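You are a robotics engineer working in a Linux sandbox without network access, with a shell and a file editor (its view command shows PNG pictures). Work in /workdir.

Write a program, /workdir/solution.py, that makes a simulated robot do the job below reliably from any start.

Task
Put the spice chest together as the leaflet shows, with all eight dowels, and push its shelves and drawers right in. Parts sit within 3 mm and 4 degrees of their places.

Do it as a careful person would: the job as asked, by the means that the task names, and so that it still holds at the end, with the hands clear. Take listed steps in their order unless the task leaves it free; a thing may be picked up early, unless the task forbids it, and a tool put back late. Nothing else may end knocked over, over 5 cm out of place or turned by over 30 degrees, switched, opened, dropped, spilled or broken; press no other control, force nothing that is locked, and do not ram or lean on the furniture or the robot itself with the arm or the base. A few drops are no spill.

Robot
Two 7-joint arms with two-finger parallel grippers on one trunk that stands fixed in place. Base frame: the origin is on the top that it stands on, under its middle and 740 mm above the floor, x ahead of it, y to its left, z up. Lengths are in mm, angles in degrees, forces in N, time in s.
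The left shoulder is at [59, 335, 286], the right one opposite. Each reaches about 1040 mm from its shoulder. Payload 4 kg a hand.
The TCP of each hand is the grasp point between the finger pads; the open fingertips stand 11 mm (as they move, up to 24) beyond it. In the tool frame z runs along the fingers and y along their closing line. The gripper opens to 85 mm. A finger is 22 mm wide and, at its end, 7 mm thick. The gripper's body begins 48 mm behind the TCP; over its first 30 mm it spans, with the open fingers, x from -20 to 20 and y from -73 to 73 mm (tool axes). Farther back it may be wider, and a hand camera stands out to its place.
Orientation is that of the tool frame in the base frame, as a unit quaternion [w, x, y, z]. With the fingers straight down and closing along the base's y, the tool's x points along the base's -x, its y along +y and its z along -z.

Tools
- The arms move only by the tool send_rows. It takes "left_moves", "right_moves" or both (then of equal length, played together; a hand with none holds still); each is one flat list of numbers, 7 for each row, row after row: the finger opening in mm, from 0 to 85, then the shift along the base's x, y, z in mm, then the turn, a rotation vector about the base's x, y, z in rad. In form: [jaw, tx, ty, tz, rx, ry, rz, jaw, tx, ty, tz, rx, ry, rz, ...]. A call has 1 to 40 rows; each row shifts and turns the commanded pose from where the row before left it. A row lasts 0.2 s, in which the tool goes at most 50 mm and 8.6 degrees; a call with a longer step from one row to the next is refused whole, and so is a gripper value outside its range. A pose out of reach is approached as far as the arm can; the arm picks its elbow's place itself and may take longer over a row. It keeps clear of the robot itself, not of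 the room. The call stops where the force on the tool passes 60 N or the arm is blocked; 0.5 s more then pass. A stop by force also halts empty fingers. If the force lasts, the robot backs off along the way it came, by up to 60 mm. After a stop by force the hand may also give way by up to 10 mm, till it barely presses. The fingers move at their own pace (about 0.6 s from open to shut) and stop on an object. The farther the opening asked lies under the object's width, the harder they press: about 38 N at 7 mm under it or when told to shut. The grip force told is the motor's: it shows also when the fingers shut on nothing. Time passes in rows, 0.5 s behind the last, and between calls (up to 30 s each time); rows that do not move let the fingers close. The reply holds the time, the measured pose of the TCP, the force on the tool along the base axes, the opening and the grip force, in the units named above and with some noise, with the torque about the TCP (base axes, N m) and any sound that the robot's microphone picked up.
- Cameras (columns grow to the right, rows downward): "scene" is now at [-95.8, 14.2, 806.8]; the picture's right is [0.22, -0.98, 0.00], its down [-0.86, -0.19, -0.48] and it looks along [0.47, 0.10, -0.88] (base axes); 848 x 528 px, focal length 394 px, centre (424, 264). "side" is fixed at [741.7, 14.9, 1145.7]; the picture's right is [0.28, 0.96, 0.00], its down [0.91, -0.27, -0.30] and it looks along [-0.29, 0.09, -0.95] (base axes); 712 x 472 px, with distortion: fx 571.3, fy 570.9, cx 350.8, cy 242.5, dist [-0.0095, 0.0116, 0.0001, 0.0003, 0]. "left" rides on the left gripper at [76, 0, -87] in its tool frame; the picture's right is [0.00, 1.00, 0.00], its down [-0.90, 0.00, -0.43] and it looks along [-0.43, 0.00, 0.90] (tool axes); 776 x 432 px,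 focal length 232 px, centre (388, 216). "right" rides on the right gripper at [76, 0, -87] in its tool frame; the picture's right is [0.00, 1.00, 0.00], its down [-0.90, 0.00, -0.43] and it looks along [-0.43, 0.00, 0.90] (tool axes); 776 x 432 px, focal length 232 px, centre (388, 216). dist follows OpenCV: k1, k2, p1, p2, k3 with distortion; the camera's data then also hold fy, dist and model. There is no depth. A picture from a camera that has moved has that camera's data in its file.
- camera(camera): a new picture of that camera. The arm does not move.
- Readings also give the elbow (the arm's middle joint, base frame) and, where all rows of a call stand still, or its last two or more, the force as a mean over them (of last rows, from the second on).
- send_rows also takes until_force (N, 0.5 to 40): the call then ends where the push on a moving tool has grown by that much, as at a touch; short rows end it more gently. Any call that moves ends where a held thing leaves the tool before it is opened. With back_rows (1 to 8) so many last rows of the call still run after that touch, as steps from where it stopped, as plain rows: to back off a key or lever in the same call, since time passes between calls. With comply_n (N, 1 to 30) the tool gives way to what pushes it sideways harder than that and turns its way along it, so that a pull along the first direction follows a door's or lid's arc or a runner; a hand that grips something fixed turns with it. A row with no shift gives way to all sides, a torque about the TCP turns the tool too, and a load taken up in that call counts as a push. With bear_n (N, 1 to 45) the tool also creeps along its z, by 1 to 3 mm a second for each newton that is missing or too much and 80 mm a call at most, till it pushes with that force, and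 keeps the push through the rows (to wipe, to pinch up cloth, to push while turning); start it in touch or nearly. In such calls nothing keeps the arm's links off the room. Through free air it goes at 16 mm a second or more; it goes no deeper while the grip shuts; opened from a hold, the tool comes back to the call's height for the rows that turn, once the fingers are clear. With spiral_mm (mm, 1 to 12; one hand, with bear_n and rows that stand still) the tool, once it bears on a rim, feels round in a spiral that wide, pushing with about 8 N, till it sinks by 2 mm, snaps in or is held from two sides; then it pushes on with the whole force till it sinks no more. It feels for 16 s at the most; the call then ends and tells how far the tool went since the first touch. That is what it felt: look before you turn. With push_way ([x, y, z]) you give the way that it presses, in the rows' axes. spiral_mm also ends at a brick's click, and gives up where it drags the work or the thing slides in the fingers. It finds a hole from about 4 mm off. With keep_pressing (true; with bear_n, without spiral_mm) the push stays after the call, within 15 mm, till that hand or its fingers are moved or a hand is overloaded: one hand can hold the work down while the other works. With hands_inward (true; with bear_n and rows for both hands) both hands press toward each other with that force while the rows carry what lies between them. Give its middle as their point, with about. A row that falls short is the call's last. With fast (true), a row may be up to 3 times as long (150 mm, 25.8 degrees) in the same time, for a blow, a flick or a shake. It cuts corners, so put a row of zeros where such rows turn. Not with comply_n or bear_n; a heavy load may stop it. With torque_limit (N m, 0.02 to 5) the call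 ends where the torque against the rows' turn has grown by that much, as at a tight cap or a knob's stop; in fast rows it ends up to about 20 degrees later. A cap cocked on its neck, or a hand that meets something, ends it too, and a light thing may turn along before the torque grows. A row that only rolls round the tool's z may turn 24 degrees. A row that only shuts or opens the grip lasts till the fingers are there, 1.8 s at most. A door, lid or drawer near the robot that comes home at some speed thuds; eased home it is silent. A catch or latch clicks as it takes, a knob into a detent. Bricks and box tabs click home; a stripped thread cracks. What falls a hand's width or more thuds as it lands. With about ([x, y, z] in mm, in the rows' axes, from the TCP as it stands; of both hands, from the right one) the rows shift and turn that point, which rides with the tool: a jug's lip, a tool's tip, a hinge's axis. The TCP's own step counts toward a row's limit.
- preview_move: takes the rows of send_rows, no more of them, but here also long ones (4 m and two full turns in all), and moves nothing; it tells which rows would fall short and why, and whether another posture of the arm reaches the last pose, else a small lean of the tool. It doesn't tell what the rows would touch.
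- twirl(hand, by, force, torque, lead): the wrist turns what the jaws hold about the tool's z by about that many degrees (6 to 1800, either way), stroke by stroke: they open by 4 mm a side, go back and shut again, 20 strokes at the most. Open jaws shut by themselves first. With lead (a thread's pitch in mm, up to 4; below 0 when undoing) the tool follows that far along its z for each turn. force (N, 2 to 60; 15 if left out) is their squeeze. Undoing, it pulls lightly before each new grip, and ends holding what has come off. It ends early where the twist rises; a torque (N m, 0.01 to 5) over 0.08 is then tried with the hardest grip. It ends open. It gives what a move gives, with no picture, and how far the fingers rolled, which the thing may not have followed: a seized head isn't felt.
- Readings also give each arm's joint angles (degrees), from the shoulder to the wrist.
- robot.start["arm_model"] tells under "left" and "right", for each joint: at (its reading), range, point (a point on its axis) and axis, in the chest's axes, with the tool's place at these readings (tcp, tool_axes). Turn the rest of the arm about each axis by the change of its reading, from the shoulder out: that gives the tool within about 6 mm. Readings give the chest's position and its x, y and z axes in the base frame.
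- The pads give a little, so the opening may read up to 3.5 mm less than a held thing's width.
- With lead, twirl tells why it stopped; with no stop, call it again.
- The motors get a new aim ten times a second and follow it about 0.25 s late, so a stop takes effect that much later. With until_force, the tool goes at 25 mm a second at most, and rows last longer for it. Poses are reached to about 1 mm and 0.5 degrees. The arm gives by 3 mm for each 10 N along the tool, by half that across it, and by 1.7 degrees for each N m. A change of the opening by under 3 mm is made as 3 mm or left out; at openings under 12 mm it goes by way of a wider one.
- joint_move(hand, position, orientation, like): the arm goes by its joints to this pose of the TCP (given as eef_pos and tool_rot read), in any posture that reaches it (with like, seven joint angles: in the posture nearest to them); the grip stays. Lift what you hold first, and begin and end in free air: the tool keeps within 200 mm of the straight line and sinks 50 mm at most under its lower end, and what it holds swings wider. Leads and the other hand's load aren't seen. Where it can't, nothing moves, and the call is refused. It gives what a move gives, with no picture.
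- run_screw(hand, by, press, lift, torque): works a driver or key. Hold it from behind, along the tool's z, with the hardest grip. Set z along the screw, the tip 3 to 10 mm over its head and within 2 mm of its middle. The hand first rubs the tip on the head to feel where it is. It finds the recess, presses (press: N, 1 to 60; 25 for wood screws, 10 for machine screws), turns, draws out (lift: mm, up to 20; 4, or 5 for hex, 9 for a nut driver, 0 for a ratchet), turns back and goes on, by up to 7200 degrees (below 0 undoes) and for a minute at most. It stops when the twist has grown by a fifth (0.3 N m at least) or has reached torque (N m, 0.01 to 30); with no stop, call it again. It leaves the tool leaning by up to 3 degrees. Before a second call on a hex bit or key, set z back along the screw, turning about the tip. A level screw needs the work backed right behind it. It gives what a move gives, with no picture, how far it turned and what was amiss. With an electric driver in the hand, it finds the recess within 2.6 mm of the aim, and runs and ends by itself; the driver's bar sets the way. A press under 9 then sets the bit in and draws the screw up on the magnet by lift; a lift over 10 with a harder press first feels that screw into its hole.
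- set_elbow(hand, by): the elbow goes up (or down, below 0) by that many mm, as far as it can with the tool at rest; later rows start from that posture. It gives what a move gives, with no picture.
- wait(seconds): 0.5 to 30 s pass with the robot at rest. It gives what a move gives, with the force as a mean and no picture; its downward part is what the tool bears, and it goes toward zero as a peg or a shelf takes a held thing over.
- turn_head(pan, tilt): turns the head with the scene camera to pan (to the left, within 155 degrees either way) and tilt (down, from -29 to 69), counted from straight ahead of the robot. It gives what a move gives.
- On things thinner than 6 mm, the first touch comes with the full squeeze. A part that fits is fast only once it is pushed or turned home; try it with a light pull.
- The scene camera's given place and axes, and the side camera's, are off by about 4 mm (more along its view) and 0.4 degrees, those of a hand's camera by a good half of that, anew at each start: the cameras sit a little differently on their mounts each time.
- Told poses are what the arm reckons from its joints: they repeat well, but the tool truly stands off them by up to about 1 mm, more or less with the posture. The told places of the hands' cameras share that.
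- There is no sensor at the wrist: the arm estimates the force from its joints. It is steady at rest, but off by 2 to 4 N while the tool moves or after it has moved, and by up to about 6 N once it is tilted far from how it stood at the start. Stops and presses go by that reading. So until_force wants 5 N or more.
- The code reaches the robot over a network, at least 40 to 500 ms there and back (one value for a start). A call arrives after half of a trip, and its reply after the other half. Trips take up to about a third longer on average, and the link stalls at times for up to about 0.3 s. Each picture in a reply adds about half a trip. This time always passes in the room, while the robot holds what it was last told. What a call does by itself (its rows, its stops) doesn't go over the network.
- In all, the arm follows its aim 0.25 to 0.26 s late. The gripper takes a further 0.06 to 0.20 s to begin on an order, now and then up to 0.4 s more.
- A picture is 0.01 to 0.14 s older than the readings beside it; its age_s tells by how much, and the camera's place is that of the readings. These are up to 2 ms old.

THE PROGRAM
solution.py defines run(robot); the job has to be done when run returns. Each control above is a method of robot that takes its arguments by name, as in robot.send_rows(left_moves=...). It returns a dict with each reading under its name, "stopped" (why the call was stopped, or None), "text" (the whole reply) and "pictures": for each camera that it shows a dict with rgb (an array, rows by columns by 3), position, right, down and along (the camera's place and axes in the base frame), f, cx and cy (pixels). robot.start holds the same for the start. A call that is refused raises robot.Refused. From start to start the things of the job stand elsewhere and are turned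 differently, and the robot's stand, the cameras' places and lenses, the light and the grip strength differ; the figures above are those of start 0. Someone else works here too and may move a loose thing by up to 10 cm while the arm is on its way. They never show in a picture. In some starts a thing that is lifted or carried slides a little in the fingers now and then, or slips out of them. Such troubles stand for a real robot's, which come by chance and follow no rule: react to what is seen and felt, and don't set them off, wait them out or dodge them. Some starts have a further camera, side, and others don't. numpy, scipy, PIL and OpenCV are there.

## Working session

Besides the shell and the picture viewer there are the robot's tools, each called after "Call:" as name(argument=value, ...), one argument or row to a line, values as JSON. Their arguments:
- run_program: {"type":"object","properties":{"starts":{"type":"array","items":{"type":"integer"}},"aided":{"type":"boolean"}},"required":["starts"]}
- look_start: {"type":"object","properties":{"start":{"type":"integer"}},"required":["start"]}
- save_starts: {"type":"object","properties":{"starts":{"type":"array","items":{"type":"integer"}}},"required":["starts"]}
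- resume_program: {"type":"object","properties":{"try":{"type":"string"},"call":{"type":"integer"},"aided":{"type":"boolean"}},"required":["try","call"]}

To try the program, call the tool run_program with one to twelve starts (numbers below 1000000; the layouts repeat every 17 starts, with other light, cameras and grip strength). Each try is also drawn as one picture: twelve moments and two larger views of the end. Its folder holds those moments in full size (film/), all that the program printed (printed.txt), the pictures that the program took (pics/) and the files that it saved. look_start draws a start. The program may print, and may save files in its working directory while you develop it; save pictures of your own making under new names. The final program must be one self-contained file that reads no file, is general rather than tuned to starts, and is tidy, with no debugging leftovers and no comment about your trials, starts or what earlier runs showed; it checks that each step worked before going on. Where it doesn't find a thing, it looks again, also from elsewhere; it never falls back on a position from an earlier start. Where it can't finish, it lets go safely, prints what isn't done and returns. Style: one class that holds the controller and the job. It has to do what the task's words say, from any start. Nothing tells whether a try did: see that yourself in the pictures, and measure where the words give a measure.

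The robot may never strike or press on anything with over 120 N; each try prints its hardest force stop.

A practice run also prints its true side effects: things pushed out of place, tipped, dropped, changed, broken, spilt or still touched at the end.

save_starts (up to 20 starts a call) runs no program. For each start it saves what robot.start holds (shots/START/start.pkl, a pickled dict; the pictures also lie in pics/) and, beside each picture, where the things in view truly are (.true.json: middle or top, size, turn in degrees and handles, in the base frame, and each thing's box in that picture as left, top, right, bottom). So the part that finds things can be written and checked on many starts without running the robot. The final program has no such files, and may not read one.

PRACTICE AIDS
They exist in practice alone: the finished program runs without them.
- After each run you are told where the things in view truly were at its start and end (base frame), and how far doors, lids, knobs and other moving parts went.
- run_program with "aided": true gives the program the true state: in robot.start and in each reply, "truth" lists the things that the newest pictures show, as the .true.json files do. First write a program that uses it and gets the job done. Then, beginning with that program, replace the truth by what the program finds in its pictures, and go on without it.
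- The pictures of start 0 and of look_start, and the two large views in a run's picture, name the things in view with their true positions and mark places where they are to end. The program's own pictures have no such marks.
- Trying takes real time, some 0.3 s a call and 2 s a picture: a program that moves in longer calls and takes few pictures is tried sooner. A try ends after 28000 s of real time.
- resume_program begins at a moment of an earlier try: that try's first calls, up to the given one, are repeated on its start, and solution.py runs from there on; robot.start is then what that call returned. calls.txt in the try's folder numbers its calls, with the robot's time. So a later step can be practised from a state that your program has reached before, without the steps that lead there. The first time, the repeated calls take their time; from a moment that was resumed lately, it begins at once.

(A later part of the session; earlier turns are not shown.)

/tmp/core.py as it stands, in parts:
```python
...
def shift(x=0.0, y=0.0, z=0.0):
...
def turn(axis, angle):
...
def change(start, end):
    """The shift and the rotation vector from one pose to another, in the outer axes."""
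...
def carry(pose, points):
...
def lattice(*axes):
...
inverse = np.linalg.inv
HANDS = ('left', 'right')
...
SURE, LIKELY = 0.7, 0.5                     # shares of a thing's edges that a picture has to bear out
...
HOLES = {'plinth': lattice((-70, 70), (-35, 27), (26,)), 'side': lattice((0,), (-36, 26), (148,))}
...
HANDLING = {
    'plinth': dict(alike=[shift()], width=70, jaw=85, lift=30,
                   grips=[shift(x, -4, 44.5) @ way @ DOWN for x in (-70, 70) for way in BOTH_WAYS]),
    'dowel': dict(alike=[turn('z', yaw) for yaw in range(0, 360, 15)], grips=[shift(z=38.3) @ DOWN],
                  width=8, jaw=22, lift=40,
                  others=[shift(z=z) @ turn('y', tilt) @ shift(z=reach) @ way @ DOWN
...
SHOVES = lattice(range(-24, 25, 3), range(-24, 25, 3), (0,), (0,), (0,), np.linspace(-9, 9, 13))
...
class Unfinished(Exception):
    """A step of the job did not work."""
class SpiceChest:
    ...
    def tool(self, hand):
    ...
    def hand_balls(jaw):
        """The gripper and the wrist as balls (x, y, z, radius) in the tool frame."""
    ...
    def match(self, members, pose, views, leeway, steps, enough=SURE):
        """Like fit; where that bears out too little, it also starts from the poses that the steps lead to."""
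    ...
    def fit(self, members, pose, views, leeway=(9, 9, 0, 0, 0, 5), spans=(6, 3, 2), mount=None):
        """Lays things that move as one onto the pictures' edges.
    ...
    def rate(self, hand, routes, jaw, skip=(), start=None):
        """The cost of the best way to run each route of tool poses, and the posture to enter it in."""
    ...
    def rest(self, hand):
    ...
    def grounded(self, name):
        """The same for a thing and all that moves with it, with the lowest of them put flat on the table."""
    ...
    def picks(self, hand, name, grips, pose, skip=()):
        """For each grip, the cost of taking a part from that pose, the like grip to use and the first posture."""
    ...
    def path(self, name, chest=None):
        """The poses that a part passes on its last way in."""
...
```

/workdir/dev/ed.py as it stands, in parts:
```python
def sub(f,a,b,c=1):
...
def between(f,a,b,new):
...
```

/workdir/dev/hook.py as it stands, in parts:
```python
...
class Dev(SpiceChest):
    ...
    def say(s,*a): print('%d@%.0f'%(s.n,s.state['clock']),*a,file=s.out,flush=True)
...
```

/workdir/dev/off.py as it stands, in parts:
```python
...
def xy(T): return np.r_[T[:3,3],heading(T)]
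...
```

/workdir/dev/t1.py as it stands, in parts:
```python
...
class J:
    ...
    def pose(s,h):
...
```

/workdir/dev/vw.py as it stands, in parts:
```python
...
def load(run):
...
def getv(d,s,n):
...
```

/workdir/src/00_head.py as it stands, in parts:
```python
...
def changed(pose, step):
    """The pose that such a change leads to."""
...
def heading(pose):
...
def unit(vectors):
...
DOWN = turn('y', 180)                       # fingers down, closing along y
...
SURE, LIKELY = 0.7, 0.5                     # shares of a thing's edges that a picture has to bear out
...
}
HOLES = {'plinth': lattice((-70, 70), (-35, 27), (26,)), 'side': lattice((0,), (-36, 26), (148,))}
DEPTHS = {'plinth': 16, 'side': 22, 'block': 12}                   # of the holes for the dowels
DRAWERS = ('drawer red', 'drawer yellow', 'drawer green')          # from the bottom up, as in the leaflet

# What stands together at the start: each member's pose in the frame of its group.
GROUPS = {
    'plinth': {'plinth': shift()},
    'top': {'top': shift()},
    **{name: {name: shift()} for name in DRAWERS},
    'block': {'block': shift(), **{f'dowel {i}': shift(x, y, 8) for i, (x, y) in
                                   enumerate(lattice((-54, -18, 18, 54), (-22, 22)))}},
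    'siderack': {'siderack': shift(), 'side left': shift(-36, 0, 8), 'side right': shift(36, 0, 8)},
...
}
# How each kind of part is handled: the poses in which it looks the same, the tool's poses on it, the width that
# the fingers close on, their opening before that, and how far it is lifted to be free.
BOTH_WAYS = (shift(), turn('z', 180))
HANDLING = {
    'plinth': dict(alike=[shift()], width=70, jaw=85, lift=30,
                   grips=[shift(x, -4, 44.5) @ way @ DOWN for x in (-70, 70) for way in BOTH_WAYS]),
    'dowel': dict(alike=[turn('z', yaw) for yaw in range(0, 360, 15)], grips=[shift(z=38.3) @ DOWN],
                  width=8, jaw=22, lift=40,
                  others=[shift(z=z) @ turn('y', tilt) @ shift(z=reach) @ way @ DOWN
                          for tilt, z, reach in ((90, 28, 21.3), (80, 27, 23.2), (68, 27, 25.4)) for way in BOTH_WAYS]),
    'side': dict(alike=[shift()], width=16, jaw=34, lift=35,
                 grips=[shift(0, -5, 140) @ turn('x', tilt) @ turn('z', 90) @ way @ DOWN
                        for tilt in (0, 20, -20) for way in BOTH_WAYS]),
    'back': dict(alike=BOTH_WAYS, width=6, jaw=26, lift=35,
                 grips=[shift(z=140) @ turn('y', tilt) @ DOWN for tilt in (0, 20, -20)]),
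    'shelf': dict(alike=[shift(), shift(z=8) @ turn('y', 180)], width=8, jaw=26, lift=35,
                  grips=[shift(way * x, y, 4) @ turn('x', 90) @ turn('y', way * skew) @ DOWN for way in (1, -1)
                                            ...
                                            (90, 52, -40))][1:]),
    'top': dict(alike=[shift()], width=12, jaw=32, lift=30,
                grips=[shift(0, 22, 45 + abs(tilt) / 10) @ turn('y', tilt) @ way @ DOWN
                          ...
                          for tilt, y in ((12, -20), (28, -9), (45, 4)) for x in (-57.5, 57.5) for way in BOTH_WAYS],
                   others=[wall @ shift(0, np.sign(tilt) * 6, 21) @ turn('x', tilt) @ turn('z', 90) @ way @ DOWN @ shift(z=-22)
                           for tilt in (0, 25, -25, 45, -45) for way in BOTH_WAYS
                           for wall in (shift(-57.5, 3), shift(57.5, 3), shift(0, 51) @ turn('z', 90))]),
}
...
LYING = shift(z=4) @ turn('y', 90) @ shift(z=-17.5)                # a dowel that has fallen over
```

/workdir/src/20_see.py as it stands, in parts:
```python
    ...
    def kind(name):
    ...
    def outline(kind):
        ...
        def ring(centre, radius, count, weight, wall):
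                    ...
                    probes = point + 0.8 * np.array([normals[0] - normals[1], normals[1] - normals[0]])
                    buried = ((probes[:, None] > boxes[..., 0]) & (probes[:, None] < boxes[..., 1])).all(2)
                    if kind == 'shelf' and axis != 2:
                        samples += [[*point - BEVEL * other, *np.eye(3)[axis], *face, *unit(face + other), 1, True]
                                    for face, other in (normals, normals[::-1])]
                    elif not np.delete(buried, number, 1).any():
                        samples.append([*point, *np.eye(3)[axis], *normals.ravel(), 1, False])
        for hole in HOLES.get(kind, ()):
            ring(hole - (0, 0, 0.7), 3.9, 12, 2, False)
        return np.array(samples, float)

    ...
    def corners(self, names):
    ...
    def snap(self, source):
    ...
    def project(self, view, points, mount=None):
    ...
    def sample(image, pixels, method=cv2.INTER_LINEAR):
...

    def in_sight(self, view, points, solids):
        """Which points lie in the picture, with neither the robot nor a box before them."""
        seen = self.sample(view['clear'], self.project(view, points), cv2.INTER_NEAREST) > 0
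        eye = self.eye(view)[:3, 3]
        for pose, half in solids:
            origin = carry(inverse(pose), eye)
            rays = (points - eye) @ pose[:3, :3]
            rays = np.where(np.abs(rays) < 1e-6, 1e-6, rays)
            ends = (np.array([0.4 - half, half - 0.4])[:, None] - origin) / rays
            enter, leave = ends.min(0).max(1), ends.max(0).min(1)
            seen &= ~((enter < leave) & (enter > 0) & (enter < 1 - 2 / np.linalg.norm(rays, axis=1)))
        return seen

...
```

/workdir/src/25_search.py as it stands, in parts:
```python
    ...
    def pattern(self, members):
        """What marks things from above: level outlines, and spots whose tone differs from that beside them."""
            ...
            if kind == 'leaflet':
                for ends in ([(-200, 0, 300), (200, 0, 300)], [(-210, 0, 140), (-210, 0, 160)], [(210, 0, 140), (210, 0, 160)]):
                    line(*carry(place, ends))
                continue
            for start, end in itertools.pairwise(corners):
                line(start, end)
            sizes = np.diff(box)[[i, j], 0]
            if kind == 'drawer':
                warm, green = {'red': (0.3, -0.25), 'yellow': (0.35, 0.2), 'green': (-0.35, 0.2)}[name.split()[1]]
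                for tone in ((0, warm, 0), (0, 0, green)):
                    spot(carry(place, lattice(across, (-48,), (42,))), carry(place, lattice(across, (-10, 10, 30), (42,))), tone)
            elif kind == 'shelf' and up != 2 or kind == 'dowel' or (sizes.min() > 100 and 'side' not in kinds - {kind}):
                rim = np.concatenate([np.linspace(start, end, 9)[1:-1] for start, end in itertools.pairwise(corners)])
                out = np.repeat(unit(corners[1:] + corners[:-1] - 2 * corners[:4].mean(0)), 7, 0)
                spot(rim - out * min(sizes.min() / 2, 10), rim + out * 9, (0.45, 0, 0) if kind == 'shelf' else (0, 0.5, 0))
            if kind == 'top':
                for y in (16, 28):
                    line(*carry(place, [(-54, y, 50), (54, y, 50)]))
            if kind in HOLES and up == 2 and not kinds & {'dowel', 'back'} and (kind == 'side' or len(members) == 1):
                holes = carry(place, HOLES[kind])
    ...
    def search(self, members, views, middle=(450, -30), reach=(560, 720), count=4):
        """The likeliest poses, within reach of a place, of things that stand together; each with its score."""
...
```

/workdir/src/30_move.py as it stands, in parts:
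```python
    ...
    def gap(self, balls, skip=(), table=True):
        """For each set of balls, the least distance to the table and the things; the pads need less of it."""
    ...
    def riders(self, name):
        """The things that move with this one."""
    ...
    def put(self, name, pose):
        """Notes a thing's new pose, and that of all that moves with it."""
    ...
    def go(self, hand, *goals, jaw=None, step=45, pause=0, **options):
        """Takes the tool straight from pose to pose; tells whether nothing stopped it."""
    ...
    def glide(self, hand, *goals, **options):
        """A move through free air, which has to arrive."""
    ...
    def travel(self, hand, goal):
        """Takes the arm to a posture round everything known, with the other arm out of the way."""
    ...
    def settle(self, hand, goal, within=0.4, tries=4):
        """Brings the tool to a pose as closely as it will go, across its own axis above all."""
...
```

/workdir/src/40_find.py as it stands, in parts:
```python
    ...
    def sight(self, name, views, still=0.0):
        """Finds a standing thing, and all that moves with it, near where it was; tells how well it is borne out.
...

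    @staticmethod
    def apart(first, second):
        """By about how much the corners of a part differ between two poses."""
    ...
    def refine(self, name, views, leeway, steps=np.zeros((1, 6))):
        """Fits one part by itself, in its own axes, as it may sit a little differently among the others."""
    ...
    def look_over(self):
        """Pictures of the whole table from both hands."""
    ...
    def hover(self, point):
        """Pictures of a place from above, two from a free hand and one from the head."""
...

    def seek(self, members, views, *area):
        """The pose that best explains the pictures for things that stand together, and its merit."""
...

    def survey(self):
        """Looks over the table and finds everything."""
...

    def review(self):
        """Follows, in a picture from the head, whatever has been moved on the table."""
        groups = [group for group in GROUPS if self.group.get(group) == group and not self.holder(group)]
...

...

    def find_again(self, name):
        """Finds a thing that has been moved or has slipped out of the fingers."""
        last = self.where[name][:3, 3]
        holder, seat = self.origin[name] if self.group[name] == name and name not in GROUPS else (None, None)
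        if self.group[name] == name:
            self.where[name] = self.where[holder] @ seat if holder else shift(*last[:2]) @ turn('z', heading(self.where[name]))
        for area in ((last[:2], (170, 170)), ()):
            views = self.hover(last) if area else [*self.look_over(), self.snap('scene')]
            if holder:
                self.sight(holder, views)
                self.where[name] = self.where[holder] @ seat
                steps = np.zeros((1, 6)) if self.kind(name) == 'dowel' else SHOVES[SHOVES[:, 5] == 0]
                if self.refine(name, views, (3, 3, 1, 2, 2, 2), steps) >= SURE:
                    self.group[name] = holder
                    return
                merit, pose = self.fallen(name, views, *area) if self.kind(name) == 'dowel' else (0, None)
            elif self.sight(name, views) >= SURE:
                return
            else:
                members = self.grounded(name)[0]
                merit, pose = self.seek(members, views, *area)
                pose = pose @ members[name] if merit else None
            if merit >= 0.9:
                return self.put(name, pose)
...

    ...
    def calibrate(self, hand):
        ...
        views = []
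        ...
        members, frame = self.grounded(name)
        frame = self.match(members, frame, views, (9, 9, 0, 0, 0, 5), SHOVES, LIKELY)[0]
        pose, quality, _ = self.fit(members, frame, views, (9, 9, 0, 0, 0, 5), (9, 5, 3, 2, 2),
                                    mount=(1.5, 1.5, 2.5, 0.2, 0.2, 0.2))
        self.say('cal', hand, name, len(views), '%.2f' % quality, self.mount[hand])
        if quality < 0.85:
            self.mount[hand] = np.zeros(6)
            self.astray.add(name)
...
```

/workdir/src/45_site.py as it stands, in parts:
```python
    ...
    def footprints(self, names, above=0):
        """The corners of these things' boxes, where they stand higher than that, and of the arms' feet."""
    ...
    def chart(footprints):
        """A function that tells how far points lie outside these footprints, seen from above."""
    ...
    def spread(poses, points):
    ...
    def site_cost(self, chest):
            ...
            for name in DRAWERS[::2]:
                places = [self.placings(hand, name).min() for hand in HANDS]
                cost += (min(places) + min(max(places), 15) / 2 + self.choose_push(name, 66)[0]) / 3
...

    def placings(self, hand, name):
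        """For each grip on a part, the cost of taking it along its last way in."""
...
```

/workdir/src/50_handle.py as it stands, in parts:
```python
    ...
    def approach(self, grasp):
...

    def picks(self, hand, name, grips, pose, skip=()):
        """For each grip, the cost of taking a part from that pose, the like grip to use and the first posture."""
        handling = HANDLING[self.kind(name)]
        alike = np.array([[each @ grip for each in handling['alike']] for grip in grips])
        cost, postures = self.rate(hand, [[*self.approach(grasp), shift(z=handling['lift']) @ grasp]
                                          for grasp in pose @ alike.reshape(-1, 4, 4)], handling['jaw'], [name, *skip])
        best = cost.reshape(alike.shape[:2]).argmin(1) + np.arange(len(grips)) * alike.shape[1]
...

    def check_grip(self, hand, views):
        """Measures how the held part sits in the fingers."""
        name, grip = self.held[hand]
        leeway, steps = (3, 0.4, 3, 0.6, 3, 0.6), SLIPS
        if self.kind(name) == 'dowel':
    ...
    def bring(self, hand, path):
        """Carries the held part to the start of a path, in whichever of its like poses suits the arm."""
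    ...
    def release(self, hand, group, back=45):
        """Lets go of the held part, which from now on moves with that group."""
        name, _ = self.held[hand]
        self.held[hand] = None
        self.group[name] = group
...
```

View /tmp/m.png

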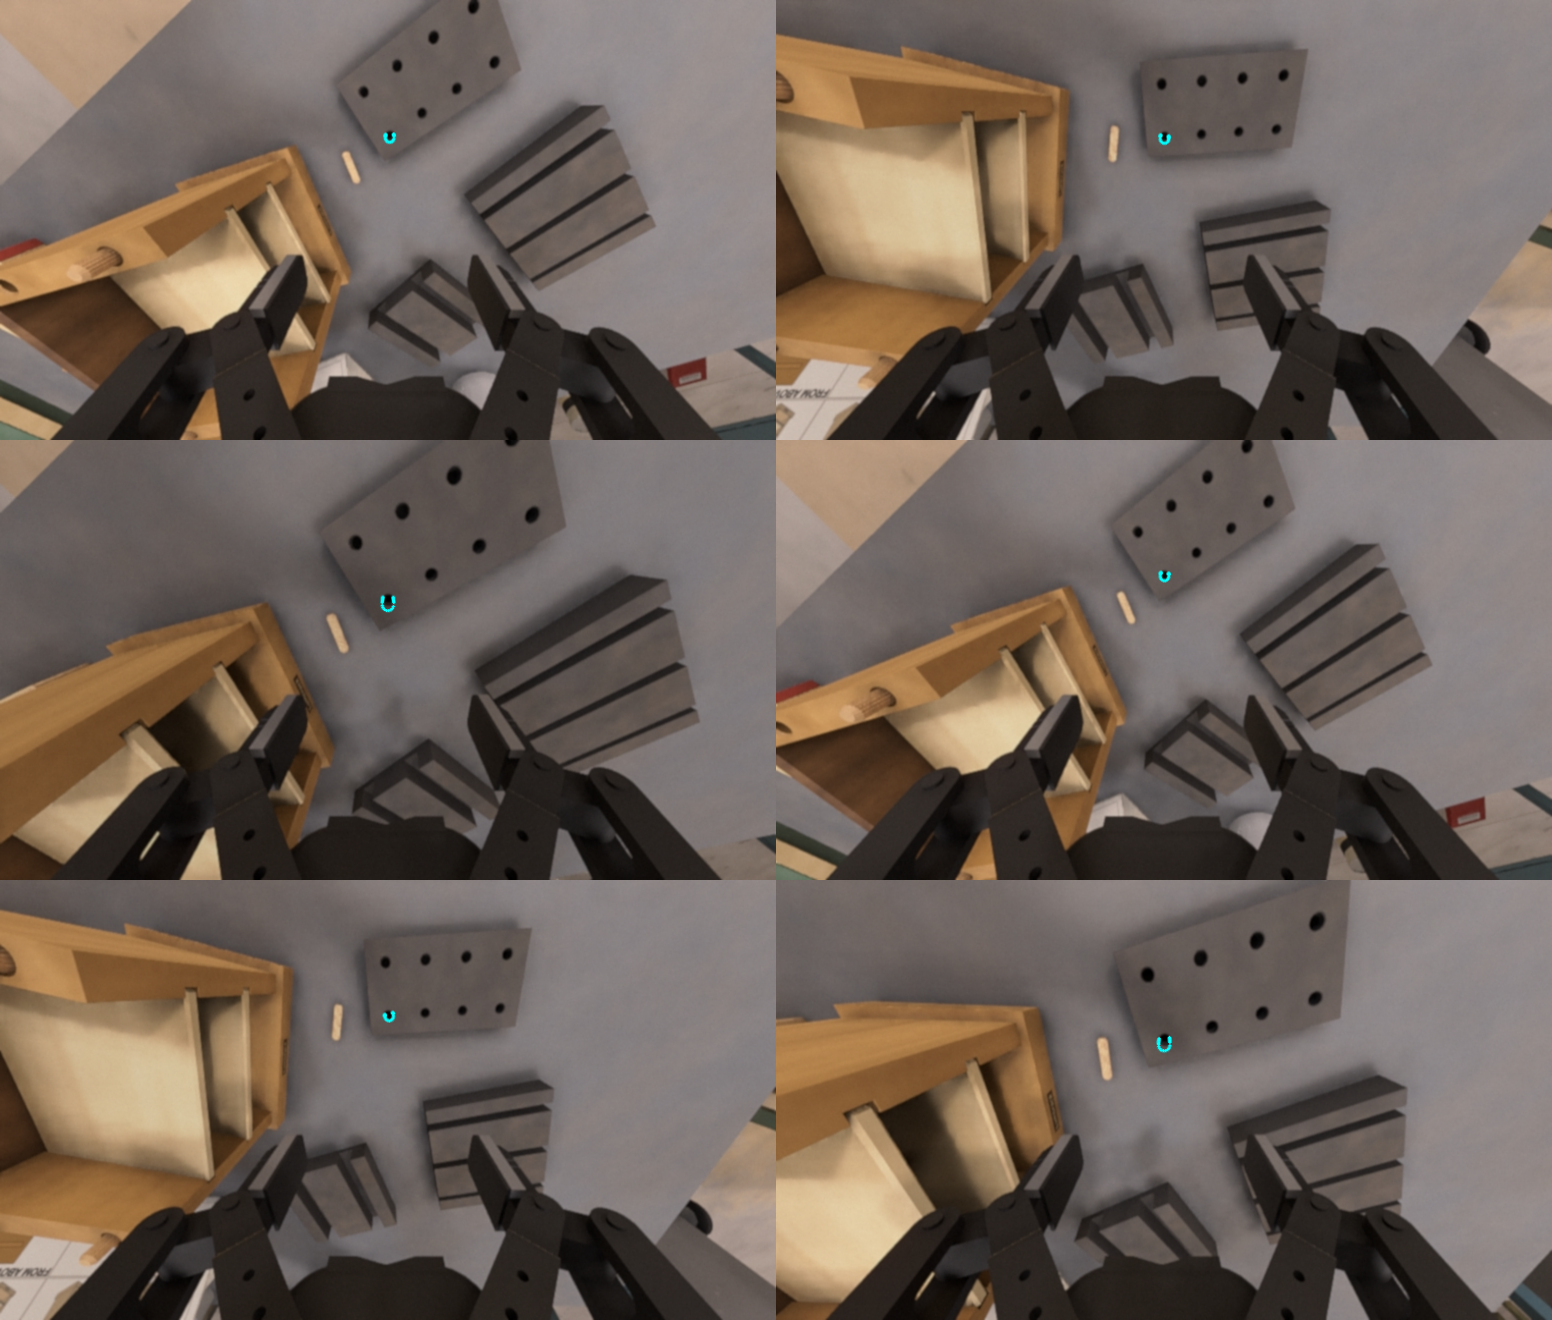

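```bash
cd /workdir && grep -H LOST runs/*/log.txt | cut -c1-60,130-260; awk -F@ '$1>=310 && $1<=332' runs/024_start58/log.txt | grep -v -E 'register|sight plinth|grip q' | cut -c1-170; sed -n '313,321p;671,679p' runs/024_start58/calls.txt | cut -c1-200; sed -n '560,566p' runs/024_start62/calls.txt | cut -c1-200;  cat > /tmp/t.py <<'E'
import sys; sys.path.insert(0,'/workdir/dev')
from vw import *
d,s=load('024_start62'); V,v=getv(d,s,603); s.__dict__.update(pickle.loads(d['marks']['mishap 604']))
name='dowel 7'; print(s.where[name].round(2), carry(s.where[name],(0,0,17.5)), carry(inverse(s.where['plinth']),carry(s.where[name],[(0,0,0),(0,0,35)])))
G=HANDLING['dowel']['others']
mouth=s.where['side right']@shift(*HOLES['side'][1]); path=[mouth@shift(z=z) for z in (35,3,-10)]
for _ in range(2):
  for h in HANDS:
    c,g,p=s.picks(h,name,G,s.where[name]); print(h,c)
  s.where[name]=s.where[name]@shift(z=35)@turn('y',180)
for h in HANDS: print(np.round([s.rate(h,[[pose@a@gg for pose in path] for a in HANDLING['dowel']['alike']],18,[name],s.rest(h))[0].min() for gg in G],1))
for j in (22,14,8): b=s.hand_balls(j); b=b[b[:,3]<20]; print(j,(np.abs(b[:,1])+b[:,3]).max())
E
python3 /tmp/t.py
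```

```text
runs/020_start39/log.txt:469@693 LOST send_rows stopped in r now the measured one [('left', array([ 418., -152.,   86.])), ('right', array([ 369., -417.,  380.]))] []
runs/024_start58/log.txt:319@498 LOST joint_move stopped (rie measured one [('left', array([370., 418., 380.])), ('right', array([ 325., -313.,  197.]))] []
runs/024_start58/log.txt:677@888 LOST send_rows stopped in rs now the measured one [('left', array([369., 418., 380.])), ('right', array([390., 210., 215.]))] []
runs/024_start62/log.txt:564@725 LOST joint_move stopped (rie measured one [('left', array([369., 418., 381.])), ('right', array([ 544., -359.,  275.]))] ['heard: thud']
310@487 MARK making room before the plinth
311@487 take side left right cost 4.0
313@490    sight side left right 0.94 353 [-1.95 -1.92 -0.32 -0.04]
313@490    refine side left 1.00 124 [-0.03  0.1  -0.07  0.08 -0.01  0.03]
319@498 LOST joint_move stopped (right hand): the held thing left the tool; the commanded pose is now the measured one [('left', array([370., 418., 380.])), ('right', arr
319@498 MISHAP the side left has slipped out of the fingers
319@498 MARK mishap 319
330@516    sight siderack right 0.91 590 [ 0.22  0.23  0.43 -1.08]
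330@516    refine side left 0.96 297 [ 1.32 -6.27  0.1   0.03 -0.14 -0.26]
331@516 take side left right cost 3.8
313 489.9 s camera
314 491.5 s send_rows
315 493.6 s send_rows
316 494.4 s send_rows
317 495.5 s send_rows
318 496.7 s send_rows
319 498.4 s joint_move
320 498.5 s camera
321 500.6 s joint_move
671 880.5 s send_rows
672 882.6 s send_rows
673 883.4 s send_rows
674 884.2 s send_rows
675 885.4 s send_rows
676 886.3 s send_rows
677 887.7 s send_rows
678 887.8 s camera
679 892.2 s joint_move
560 719.7 s send_rows
561 721.1 s send_rows
562 723.6 s send_rows
563 724.9 s joint_move
564 725.0 s camera
565 728.9 s joint_move
566 730.3 s send_rows
[[  -0.     -0.17   -0.98  530.86]
 [   0.     -0.98    0.17 -354.81]
 [  -1.      0.      0.      4.  ]
 [   0.      0.      0.      1.  ]] [ 513.63 -351.77    4.  ] [[  64.31 -112.82    4.46]
 [  29.37 -114.97    4.38]]
left [inf inf inf inf inf inf]
right [inf inf inf inf inf inf]
left [inf inf inf inf inf inf]
right [inf inf inf inf inf inf]
[13.7 12.5  5.   3.8  3.6  2.5]
[26.3 24.9  9.7  6.6  4.5  2. ]
22 66.81470340612697
14 65.64602333391045
8 64.66826381125917
```

```bash
cd /workdir && grep -n "'width'\]\|'jaw'\]\|'others'" src/*.py | cut -c1-170; cat > /tmp/t.py <<'E'
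import sys; sys.path.insert(0,'/workdir/dev')
from vw import *
import core
d,s=load('024_start62')
base=s.outlines['block']
for r in (3.9,4.3,4.7,5.1):
    S=[]
    for h in lattice((-54,-18,18,54),(-22,22),(20,)):
        for a in np.linspace(0,2*np.pi,12,endpoint=False):
            o=np.array([np.cos(a),np.sin(a),0]); S.append([*(h-(0,0,.7)+r*o),-o[1],o[0],0,0,0,1,0,0,1,2,0])
    s.outlines['block']=np.r_[base,S]; out=[]
    for n in (557,574,590,600):
        V,v=getv(d,s,n); m,f=s.grounded('block'); p,q,c=s.fit(m,f,[V],(5,5,1,0,0,3)); out.append('%.2f %d %s'%(q,c,change(f,p)[[0,1,2,5]]))
    print(r,out)
# calibration of 53
d,s=load('024_start53')
ns=[v['n'] for v in d['views'] if 38<=v['n']<=51 and v['hand']=='right']; print(ns)
VV=[getv(d,s,n)[0] for n in ns]
m,f=s.grounded('plinth'); print(xy(f@m['plinth']))
print([round(s.fit(m,f,[V])[1],2) for V in VV],[change(f,s.fit(m,f,[V])[0])[[0,1,5]] for V in VV])
f2,q,c=s.match(m,f,VV,(9,9,0,0,0,5),SHOVES,LIKELY); print(change(f,f2),q)
for spans in ((9,5,3,2,2),(12,9,6,4,3,2,2),(9,9,6,6,4,3,2,2)):
  for ff in (f,f2):
    s.mount['right']=np.zeros(6); p,q,c=s.fit(m,ff,VV,(9,9,0,0,0,5),spans,mount=(1.5,1.5,2.5,.2,.2,.2)); print(spans,q,s.mount['right'],change(f,p))
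E
python3 /tmp/t.py; grep -A4 "MISHAP the dowel" runs/020_start39/log.txt | cut -c1-120
```

```text
src/30_move.py:150:            if self.state[hand + '_opening'] < HANDLING[self.kind(name)]['width'] - 4:
src/45_site.py:140:        if abs(self.grip(hand, 0) - HANDLING['plinth']['width']) < 3:
src/45_site.py:163:                         handling['width'] + 10, [name], self.rest(hand))[0]
src/45_site.py:192:            plan = self.choose(name, path, handling.get('others'))
src/45_site.py:201:        hand = self.take(name, path, handling.get('others'))
src/50_handle.py:12:                                          for grasp in pose @ alike.reshape(-1, 4, 4)], handling['jaw'], [name, *skip])
src/50_handle.py:25:                                         handling['width'] + 10, [name], posture)
src/50_handle.py:50:        self.glide(hand, before, jaw=handling['jaw'])
src/50_handle.py:58:        if abs(self.state[hand + '_opening'] - handling['width']) > 2:
src/50_handle.py:59:            self.grip(hand, handling['jaw'])
src/50_handle.py:90:        cost, postures = self.rate(hand, [[pose @ each for pose in path] for each in grips], handling['width'] + 10,
src/50_handle.py:102:        self.grip(hand, HANDLING[self.kind(name)]['width'] + 12)
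src/70_run.py:11:            if np.isfinite(self.choose(name, path, HANDLING['dowel']['others'])[0]):
src/70_run.py:12:                return self.take(name, path, HANDLING['dowel']['others'])
3.9 ['0.80 184 [0.24 0.5  0.53 0.06]', '0.78 160 [0.1  0.22 0.58 0.14]', '0.78 181 [-0.21 -0.1   0.74  0.05]', '0.92 149 [ 0.39 -0.05  0.44  0.02]']
4.3 ['0.85 184 [0.27 0.44 0.47 0.01]', '0.82 160 [0.09 0.16 0.51 0.16]', '0.84 180 [-0.18 -0.18  0.25 -0.04]', '0.93 153 [ 0.47 -0.16  0.15  0.  ]']
4.7 ['0.80 184 [ 0.32  0.29  0.24 -0.01]', '0.77 160 [0.2  0.3  0.85 0.16]', '0.78 181 [-0.15 -0.11  0.78 -0.01]', '0.90 153 [ 0.47 -0.18  0.34 -0.07]']
5.1 ['0.76 184 [0.26 0.23 0.29 0.01]', '0.71 160 [0.15 0.26 1.03 0.13]', '0.72 181 [-0.17 -0.08  1.    0.  ]', '0.78 154 [ 0.44 -0.1   0.79 -0.03]']
[41, 43, 45, 47, 49, 51]
[ 425.75   66.99    0.   -128.84]
[0.98, 1.0, 1.0, 0.98, 0.99, 1.0] [array([-1.88, -3.16, -0.25]), array([-1.86, -3.01, -0.26]), array([ 3.43, -1.94, -0.27]), array([ 2.61, -2.13, -0.28]), array([ 2.06,  2.61, -0.29]), array([ 2.06,  2.66, -0.28])]
[ 2.12  2.59  0.    0.    0.   -0.31] 0.579137604337278
(9, 5, 3, 2, 2) 0.9858870967741935 [-3.25  0.39  0.03 -0.03  0.07 -0.25] [ 0.09 -0.19  0.    0.    0.   -0.03]
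(9, 5, 3, 2, 2) 0.5654599772125888 [ 0.26  0.14  0.08 -0.02 -0.   -0.01] [ 2.4   2.63  0.    0.    0.   -0.28]
(12, 9, 6, 4, 3, 2, 2) 0.9858870967741935 [-3.25  0.4   0.02 -0.03  0.07 -0.26] [ 0.1  -0.19  0.    0.    0.   -0.02]
(12, 9, 6, 4, 3, 2, 2) 0.9899193548387096 [-3.24  0.4   0.03 -0.03  0.06 -0.25] [ 0.1  -0.19  0.    0.    0.   -0.03]
(9, 9, 6, 6, 4, 3, 2, 2) 0.9858870967741935 [-3.24  0.39  0.02 -0.03  0.07 -0.25] [ 0.09 -0.19  0.    0.    0.   -0.03]
(9, 9, 6, 6, 4, 3, 2, 2) 0.9879032258064516 [-3.24  0.39  0.03 -0.03  0.06 -0.25] [ 0.1  -0.19  0.    0.    0.   -0.03]
469@693 MISHAP the dowel 5 has slipped out of the fingers
469@693 MARK mishap 469
476@700    sight block left 0.77 335 [-0.2   0.28  0.09  0.43]
476@700    refine dowel 5 1.00 54 [-0.49  0.16 -0.06  0.15  0.52 -0.01]
477@700    seek ['stand'] [0.67 0.59 0.52 0.44]
```

```bash
cd /workdir && python3 - <<'E'
import sys; sys.path.insert(0,'dev')
from ed import *
H='src/00_head.py'
sub(H,"HOLES = {'plinth': lattice((-70, 70), (-35, 27), (26,)), 'side': lattice((0,), (-36, 26), (148,))}",
"HOLES = {'plinth': lattice((-70, 70), (-35, 27), (26,)), 'side': lattice((0,), (-36, 26), (148,)),\n         'block': lattice((-54, -18, 18, 54), (-22, 22), (20,))}")
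sub(H,"DEPTHS = {'plinth': 16, 'side': 22, 'block': 12}                   # of the holes for the dowels","DEPTHS = {'plinth': 16, 'side': 22}                                # of the holes for the dowels")
sub(H,"""**{f'dowel {i}': shift(x, y, 8) for i, (x, y) in
                                   enumerate(lattice((-54, -18, 18, 54), (-22, 22)))}},""","""**{f'dowel {i}': shift(x, y, 8) for i, (x, y, _) in enumerate(HOLES['block'])}},""")
sub(H,"DRAWERS = ('drawer red', 'drawer yellow', 'drawer green')          # from the bottom up, as in the leaflet",
"""DRAWERS = ('drawer red', 'drawer yellow', 'drawer green')          # from the bottom up, as in the leaflet
HUES = dict(zip(DRAWERS, ((0.3, -0.25), (0.35, 0.2), (-0.35, 0.2))))     # of their fronts against the bare wood""")
between(H,"# How each kind of part is handled","    'side': dict(alike","""# How each kind of part is handled: the poses in which it looks the same, the tool's poses on it, the width that
# the fingers close on, their play before that, and how far it is lifted to be free. The interim grips serve to
# move a part to a better spot.
BOTH_WAYS = (shift(), turn('z', 180))
HANDLING = {
    'plinth': dict(alike=[shift()], width=70, play=15, lift=30,
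                   grips=[shift(x, -4, 44.5) @ way @ DOWN for x in (-70, 70) for way in BOTH_WAYS]),
    'dowel': dict(alike=[turn('z', yaw) for yaw in range(0, 360, 15)], width=8, play=13, lift=40,
                  grips=[shift(z=38.3) @ DOWN],
                  lying=[shift(z=z) @ turn('y', tilt) @ shift(z=reach) @ way @ DOWN
                         for tilt, z, reach in ((90, 28, 21.3), (80, 27, 23.2), (68, 27, 25.4)) for way in BOTH_WAYS],
                  interim=[shift(z=17.5) @ turn('x', 90) @ shift(x, 0, reach) @ way @ DOWN
                           for x, reach in ((0, 20), (-7, 21.6), (7, 21.6)) for way in BOTH_WAYS]),
""")
sub(H,"width=16, jaw=34","width=16, play=18"); sub(H,"width=6, jaw=26","width=6, play=20",2); sub(H,"width=8, jaw=26","width=8, play=18"); sub(H,"width=12, jaw=32","width=12, play=20")
sub(H,"""                   others=[wall @ shift(0, np.sign(tilt) * 6, 21) @ turn('x', tilt) @ turn('z', 90) @ way @ DOWN @ shift(z=-22)
                           for tilt in (0, 25, -25, 45, -45) for way in BOTH_WAYS
                           for wall in (shift(-57.5, 3), shift(57.5, 3), shift(0, 51) @ turn('z', 90))]),""",
"""                   interim=[wall @ shift(0, np.sign(tilt) * 6, 21) @ turn('x', tilt) @ turn('z', 90) @ way @ DOWN
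                            @ shift(z=-22) for tilt in (0, 25, -25, 45, -45) for way in BOTH_WAYS
                            for wall in (shift(-57.5, 3), shift(57.5, 3), shift(0, 51) @ turn('z', 90))]),""")
sub('src/20_see.py',"ring(hole - (0, 0, 0.7), 3.9, 12, 2, False)","ring(hole - (0, 0, 0.7), 4.3 if kind == 'block' else 3.9, 12, 2, False)")
sub('src/20_see.py',"    def in_sight(self","""    def tone(self, view, points):
        \"\"\"The brightness and the two hues that a picture shows at these points, against the table's.\"\"\"
        return np.median(self.sample(view['tones'], self.project(view, points)), 0) - view['grey']

    def in_sight(self""")
sub('src/25_search.py',"""                warm, green = {'red': (0.3, -0.25), 'yellow': (0.35, 0.2), 'green': (-0.35, 0.2)}[name.split()[1]]
                for tone in ((0, warm, 0), (0, 0, green)):
                    spot(carry(place, lattice(across, (-48,), (42,))), carry(place, lattice(across, (-10, 10, 30), (42,))), tone)
""","""                front, inside = (carry(place, lattice(across, ys, (42,))) for ys in ((-48,), (-10, 10, 30)))
                spot(front, inside, (0, HUES[name][0], 0))
                spot(front, inside, (0, 0, HUES[name][1]))
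""")
sub('src/30_move.py',"HANDLING[self.kind(name)]['width'] - 4","self.width(name, grip) - 4")
F='src/40_find.py'
between(F,"    def seek(self, members","    def survey",'''    def candidates(self, members, views, *area):
        """Poses that explain the pictures for things that stand together, each with its merit."""
        fits = [(score, *self.fit(members, pose, views)) for pose, score in self.search(members, views, *area)]
        self.say('   seek', list(members)[:1], np.round([fit[0] + fit[2] for fit in fits], 2))
        return [(score + quality, pose) for score, pose, quality, count in fits if count >= 12]

    def seek(self, members, views, *area):
        """The best of these where nothing else stands."""
        others = self.chart([np.concatenate(self.corners([name])) for name in self.where if name not in members])
        return max((each for each in self.candidates(members, views, *area) if others(each[1][:3, 3]) > 0),
                   key=lambda each: each[0], default=(0.0, None))

''')
between(F,'        """Follows, in a picture from the head',"    def find_again",'''        """Notes what a picture from the head shows to have been moved on the table."""
        groups = [group for group in GROUPS if self.group.get(group) == group and not self.holder(group)]
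        views = [self.snap('scene')] if groups else []
        for group in groups:
            members, frame = self.grounded(group)
            _, quality, count = self.fit(members, frame, views, (5, 5, 0, 0, 0, 3), (3, 2))
            if count >= 60 and quality < (0.55 if group == 'stand' else 0.75) and all(self.pattern(members)):
                merit, pose = self.seek(members, views, frame[:2, 3], (125, 125))
                self.say('   review', group, '%.2f %d' % (quality, count), 'merit %.2f' % merit)
                if (merit >= 1 and self.apart(frame, pose) > 15
                        and self.fit(members, pose, views, spans=(2,))[1] > max(quality + 0.15, 0.8)):
                    self.say('   MOVED', group, change(frame, pose))
                    self.astray.add(group)

    def fallen(self, name, views, *area):
        """Looks for a dowel that lies on the table or on something low; returns the merit and its pose."""
        found = [(0.0, None)]
        for level in (0, 5, 19, 26, 29):
            lying = shift(z=level) @ LYING
            found += [(merit, pose @ lying) for merit, pose in self.candidates({name: lying}, views, *area)
                      if abs(self.gap(np.array([[*carry(pose @ lying, (0, 0, 17.5)), 4]]), [name])) < 2]
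        return max(found, key=lambda each: each[0])

    def back_in(self, name, views):
        """Tells whether a part has fallen back into the rack or the block that it came from, and notes it."""
        holder, seat = self.origin[name]
        self.sight(holder, views)
        self.where[name] = self.where[holder] @ seat
        if self.kind(name) == 'dowel':
            found = (self.refine(name, views, (3, 3, 1, 2, 2, 2)) >= SURE
                     and self.tone(views[0], carry(self.where[name], [(0, 0, 35)]))[0] > -0.1)
        else:
            found = self.refine(name, views, (3, 3, 1, 2, 2, 2), SHOVES[SHOVES[:, 5] == 0]) >= SURE
        if found:
            self.group[name] = holder
        return found

''')
between(F,"    def find_again(self, name):","    @staticmethod\n    def above",'''    def find_again(self, name):
        """Finds a thing that has been moved or has slipped out of the fingers."""
        last = self.where[name][:3, 3]
        if name not in GROUPS:
            self.where[name] = self.where[self.origin[name][0]] @ self.origin[name][1]
        elif self.group[name] == name:
            self.put(name, shift(*last[:2]) @ turn('z', heading(self.where[name])))
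        for area in ((last[:2], (170, 170)), ()):
            views = self.hover(last) if area else [*self.look_over(), self.snap('scene')]
            if self.sight(name, views) >= SURE if name in GROUPS else self.back_in(name, views):
                return
            if name in GROUPS:
                members = self.grounded(name)[0]
                merit, pose = self.seek(members, views, *area)
                if merit >= 1:
                    return self.put(name, pose @ members[name])
            elif self.kind(name) == 'dowel':
                merit, pose = self.fallen(name, views, *area)
                if merit >= 1.2:
                    return self.put(name, pose)
        raise Unfinished(f'the {name} cannot be found where a hand could take it')

''')
sub(F,"""        frame = self.match(members, frame, views, (9, 9, 0, 0, 0, 5), SHOVES, LIKELY)[0]
""","""        seen = [self.match(members, frame, [view], (9, 9, 0, 0, 0, 5), SHOVES, LIKELY)[0] for view in views]
        frame = changed(frame, np.mean([change(frame, pose) for pose in seen], 0))
""")
sub(F,"if quality < 0.85:\n            self.mount","if quality < (0.85 if name == 'plinth' else SURE):\n            self.mount")
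S='src/45_site.py'
sub(S,"places = [self.placings(hand, name).min() for hand in HANDS]","places = [self.placings(hand, name, self.path(name), HANDLING['drawer']['grips']).min()\n                          for hand in HANDS]")
between(S,"    def placings(self, hand, name):",None,'''    def placings(self, hand, name, path, grips):
        """For each grip on a part, the cost of taking it along a path."""
        routes = [[pose @ alike @ grip for pose in path] for grip in grips for alike in HANDLING[self.kind(name)]['alike']]
        cost = self.rate(hand, routes, self.width(name, grips[0]) + 10, [name], self.rest(hand))[0]
        return cost.reshape(len(grips), -1).min(1)

    def spots(self, name, path, grips):
        """Free poses on the table from which a hand can take a part along a path, the best first, with their costs."""
        apron = carry(self.where['plinth'], lattice((-110, 110), (-230, 0), (0,)))
        free = self.chart(self.footprints([each for each in self.where if each != name]) + [apron])
        stance, wanted = (LYING, 80) if self.kind(name) == 'dowel' else (shift(), 35)
        spots = np.array([shift(x, y) @ turn('z', yaw) @ stance for x, y, yaw in
                          lattice(range(100, 800, 25), range(-700, 701, 25), range(0, 360, 30))])
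        points = self.spread(spots, self.load(name, shift())[:, :3])
        room = free(points).min(1)
        keep = (room > 8) & (self.chart([self.table])(points).max(1) < 10)
        spots, cramp, options = spots[keep], np.maximum(wanted - room[keep], 0) / 5, []
        reach = {hand: np.linalg.norm(spots[:, :2, 3] - arm['shoulder'][:2], axis=1) for hand, arm in self.arms.items()}
        for hand in HANDS:
            places = self.placings(hand, name, path, grips)
            usable = np.argsort(places)[:min(np.isfinite(places).sum(), 4)]
            promise = (cramp + np.maximum(np.abs(reach[hand] - 450) - 100, 0) / 20
                       + np.maximum(np.maximum(*reach.values()) - 600, 0) / 40)
            for _ in range(min(25, len(spots)) if len(usable) else 0):
                k = promise.argmin()
                picks = self.picks(hand, name, [grips[each] for each in usable], spots[k])[0]
                options.append(((picks + places[usable]).min() + cramp[k], spots[k]))
                apart = np.linalg.norm(spots - spots[k], axis=1)
                promise += 10 * (np.hypot(apart[:, 3], 80 * apart[:, :3].max(1)) < 60)
        return sorted((option for option in options if np.isfinite(option[0])), key=lambda option: option[0])

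    def fetch(self, name, path, grips):
        """Moves a part to a spot from which a hand can take it along a path with one of these grips."""
        interim = grips + HANDLING[self.kind(name)].get('interim', [])
        plans = []
        for cost, spot in self.spots(name, path, grips):
            plans.append((cost + self.choose(name, [shift(z=50) @ spot, spot], interim)[0], spot))
            if sum(np.isfinite(plan[0]) for plan in plans) == 4:
                break
        cost, spot = min(plans, key=lambda plan: plan[0], default=(np.inf, None))
        if not np.isfinite(cost):
            raise Unfinished(f'the {name} cannot be brought within reach')
        self.say('fetch', name, '%.1f' % cost, spot[:2, 3], heading(spot))
        hand = self.take(name, [shift(z=50) @ spot, spot], interim)
        self.bring(hand, [shift(z=50) @ spot, spot])
        self.check_grip(hand, [self.snap(hand)])
        self.glide(hand, shift(z=12) @ spot @ self.held[hand][1], step=15)
        self.go(hand, shift(z=-0.5) @ spot @ self.held[hand][1], step=6, until_force=10)
        self.release(hand, name)
        self.where[name] = spot
''')
T='src/50_handle.py'
between(T,"    def picks(self","    def check_grip",'''    def width(self, name, grip):
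        """The width that the fingers close on; a dowel may also be taken by its ends."""
        return 35 if self.kind(name) == 'dowel' and abs(grip[2, 1]) > 0.9 else HANDLING[self.kind(name)]['width']

    def picks(self, hand, name, grips, pose, skip=()):
        """For each grip, the cost of taking a part from that pose, the like grip to use and the first posture."""
        handling, best = HANDLING[self.kind(name)], []
        for width, batch in itertools.groupby(grips, lambda grip: self.width(name, grip)):
            alike = np.array([each @ grip for grip in batch for each in handling['alike']])
            routes = [[*self.approach(grasp), shift(z=handling['lift']) @ grasp] for grasp in pose @ alike]
            cost, postures = self.rate(hand, routes, width + handling['play'], [name, *skip])
            for rows in np.arange(len(alike)).reshape(-1, len(handling['alike'])):
                k = rows[cost[rows].argmin()]
                best.append((cost[k] + 15 * (1 - np.abs(alike[rows[0], :3, 2]).max()), alike[k], postures[k]))
        return [np.array(column) for column in zip(*best)]

    def choose(self, name, path, grips=None):
        """The cost, hand, grip and first posture that best take a part from where it is along a path."""
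        handling = HANDLING[self.kind(name)]
        options = [(np.inf, None, None, None)]
        for hand in HANDS:
            for cost, grip, posture in zip(*self.picks(hand, name, grips or handling['grips'], self.where[name])):
                if cost < min(option[0] for option in options):
                    place, _ = self.rate(hand, [[pose @ alike @ grip for pose in path] for alike in handling['alike']],
                                         self.width(name, grip) + 10, [name], posture)
                    options.append((cost + place.min(), hand, grip, posture))
        return min(options, key=lambda option: option[0])

    def holder(self, name):
        return next((hand for hand, held in self.held.items() if held and held[0] == name), None)

    def sort_out(self, name, view):
        """Makes sure by its front's colour that a drawer is the one that it is taken for."""
        front, inside = (self.tone(view, carry(self.where[name], lattice(range(-45, 46, 9), (y,), (z,))))
                         for y, z in ((-48, 43), (10, 5)))
        seen = max(DRAWERS, key=lambda each: unit(np.array(HUES[each])) @ (front - inside)[1:])
        self.say('   hue', name, seen, front - inside, front)
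        if seen != name and self.group[seen] == seen:
            self.where[name], self.where[seen] = self.where[seen], self.where[name]
            raise Unfinished(f'the {seen} was taken for the {name}')

    def locate(self, name, hand, reach):
        """Finds a part in a new picture from the hand over it; it has to lie within reach of where it was."""
        planned, views = self.where[name], [self.snap(hand)]
        if self.group[name] != name or name in GROUPS:
            found = self.sight(name, views) >= LIKELY
            self.refine(name, views, (1, 1, 1, 0.5, 0.5, 0.5))
        else:
            found = self.refine(name, views, (3, 3, 3, 0.5, 8, 0.5)) >= LIKELY
        if not found:
            self.astray.add(self.group[name])
            raise Unfinished(f'the {name} is not where it was')
        if self.apart(planned, self.where[name]) > reach:
            raise Unfinished(f'the {name} has been moved')
        return views[0]

    def take(self, name, path, grips=None):
        """Picks a part up so that it can follow the path; returns the hand."""
        if self.holder(name):
            return self.holder(name)
        cost, hand, grip, posture = self.choose(name, path, grips)
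        if not np.isfinite(cost):
            raise Unfinished(f'neither hand can take the {name} to its place')
        handling, width = HANDLING[self.kind(name)], self.width(name, grip)
        self.say('take', name, hand, 'cost %.1f' % cost, width)
        self.travel(hand, posture)
        view = self.locate(name, hand, 12)
        if name in DRAWERS:
            self.sort_out(name, view)
        self.go(hand, self.approach(self.where[name] @ grip)[1], jaw=width + handling['play'], until_force=12)
        self.locate(name, hand, 6)
        _, before, grasp = self.approach(self.where[name] @ grip)
        if self.go(hand, before, grasp, until_force=12) or self.apart(self.tool(hand), grasp) < 3:
            self.settle(hand, grasp, 0.6, 2)
            self.grip(hand, 0)
        if name in GROUPS or self.group[name] != name:
            holder = 'foot' if name in GROUPS else self.group[name]
            self.origin[name] = holder, inverse(self.where[holder]) @ self.where[name]
        if abs(self.state[hand + '_opening'] - width) > 2:
            self.grip(hand, width + handling['play'])
            self.glide(hand, before)
            self.astray.add(self.group[name])
            raise Unfinished(f'the {name} is not between the fingers')
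        off = inverse(grasp) @ self.tool(hand)
        self.group[name], self.held[hand] = name, (name, grip @ shift(off[0, 3], 0, off[2, 3]))
        self.glide(hand, shift(z=handling['lift']) @ self.aim[hand], step=15)
        return hand

''')
sub(T,"""        handling = HANDLING[self.kind(name)]
        grips = [alike @ grip for alike in handling['alike']]
        cost, postures = self.rate(hand, [[pose @ each for pose in path] for each in grips], handling['width'] + 10,
                                   self.riders(name))""","""        grips = [alike @ grip for alike in HANDLING[self.kind(name)]['alike']]
        cost, postures = self.rate(hand, [[pose @ each for pose in path] for each in grips],
                                   self.width(name, grip) + 10, self.riders(name))""")
sub(T,"        name, _ = self.held[hand]\n","        name, grip = self.held[hand]\n")
sub(T,"HANDLING[self.kind(name)]['width'] + 12","self.width(name, grip) + 12")
E
```

```text
(no output)
```

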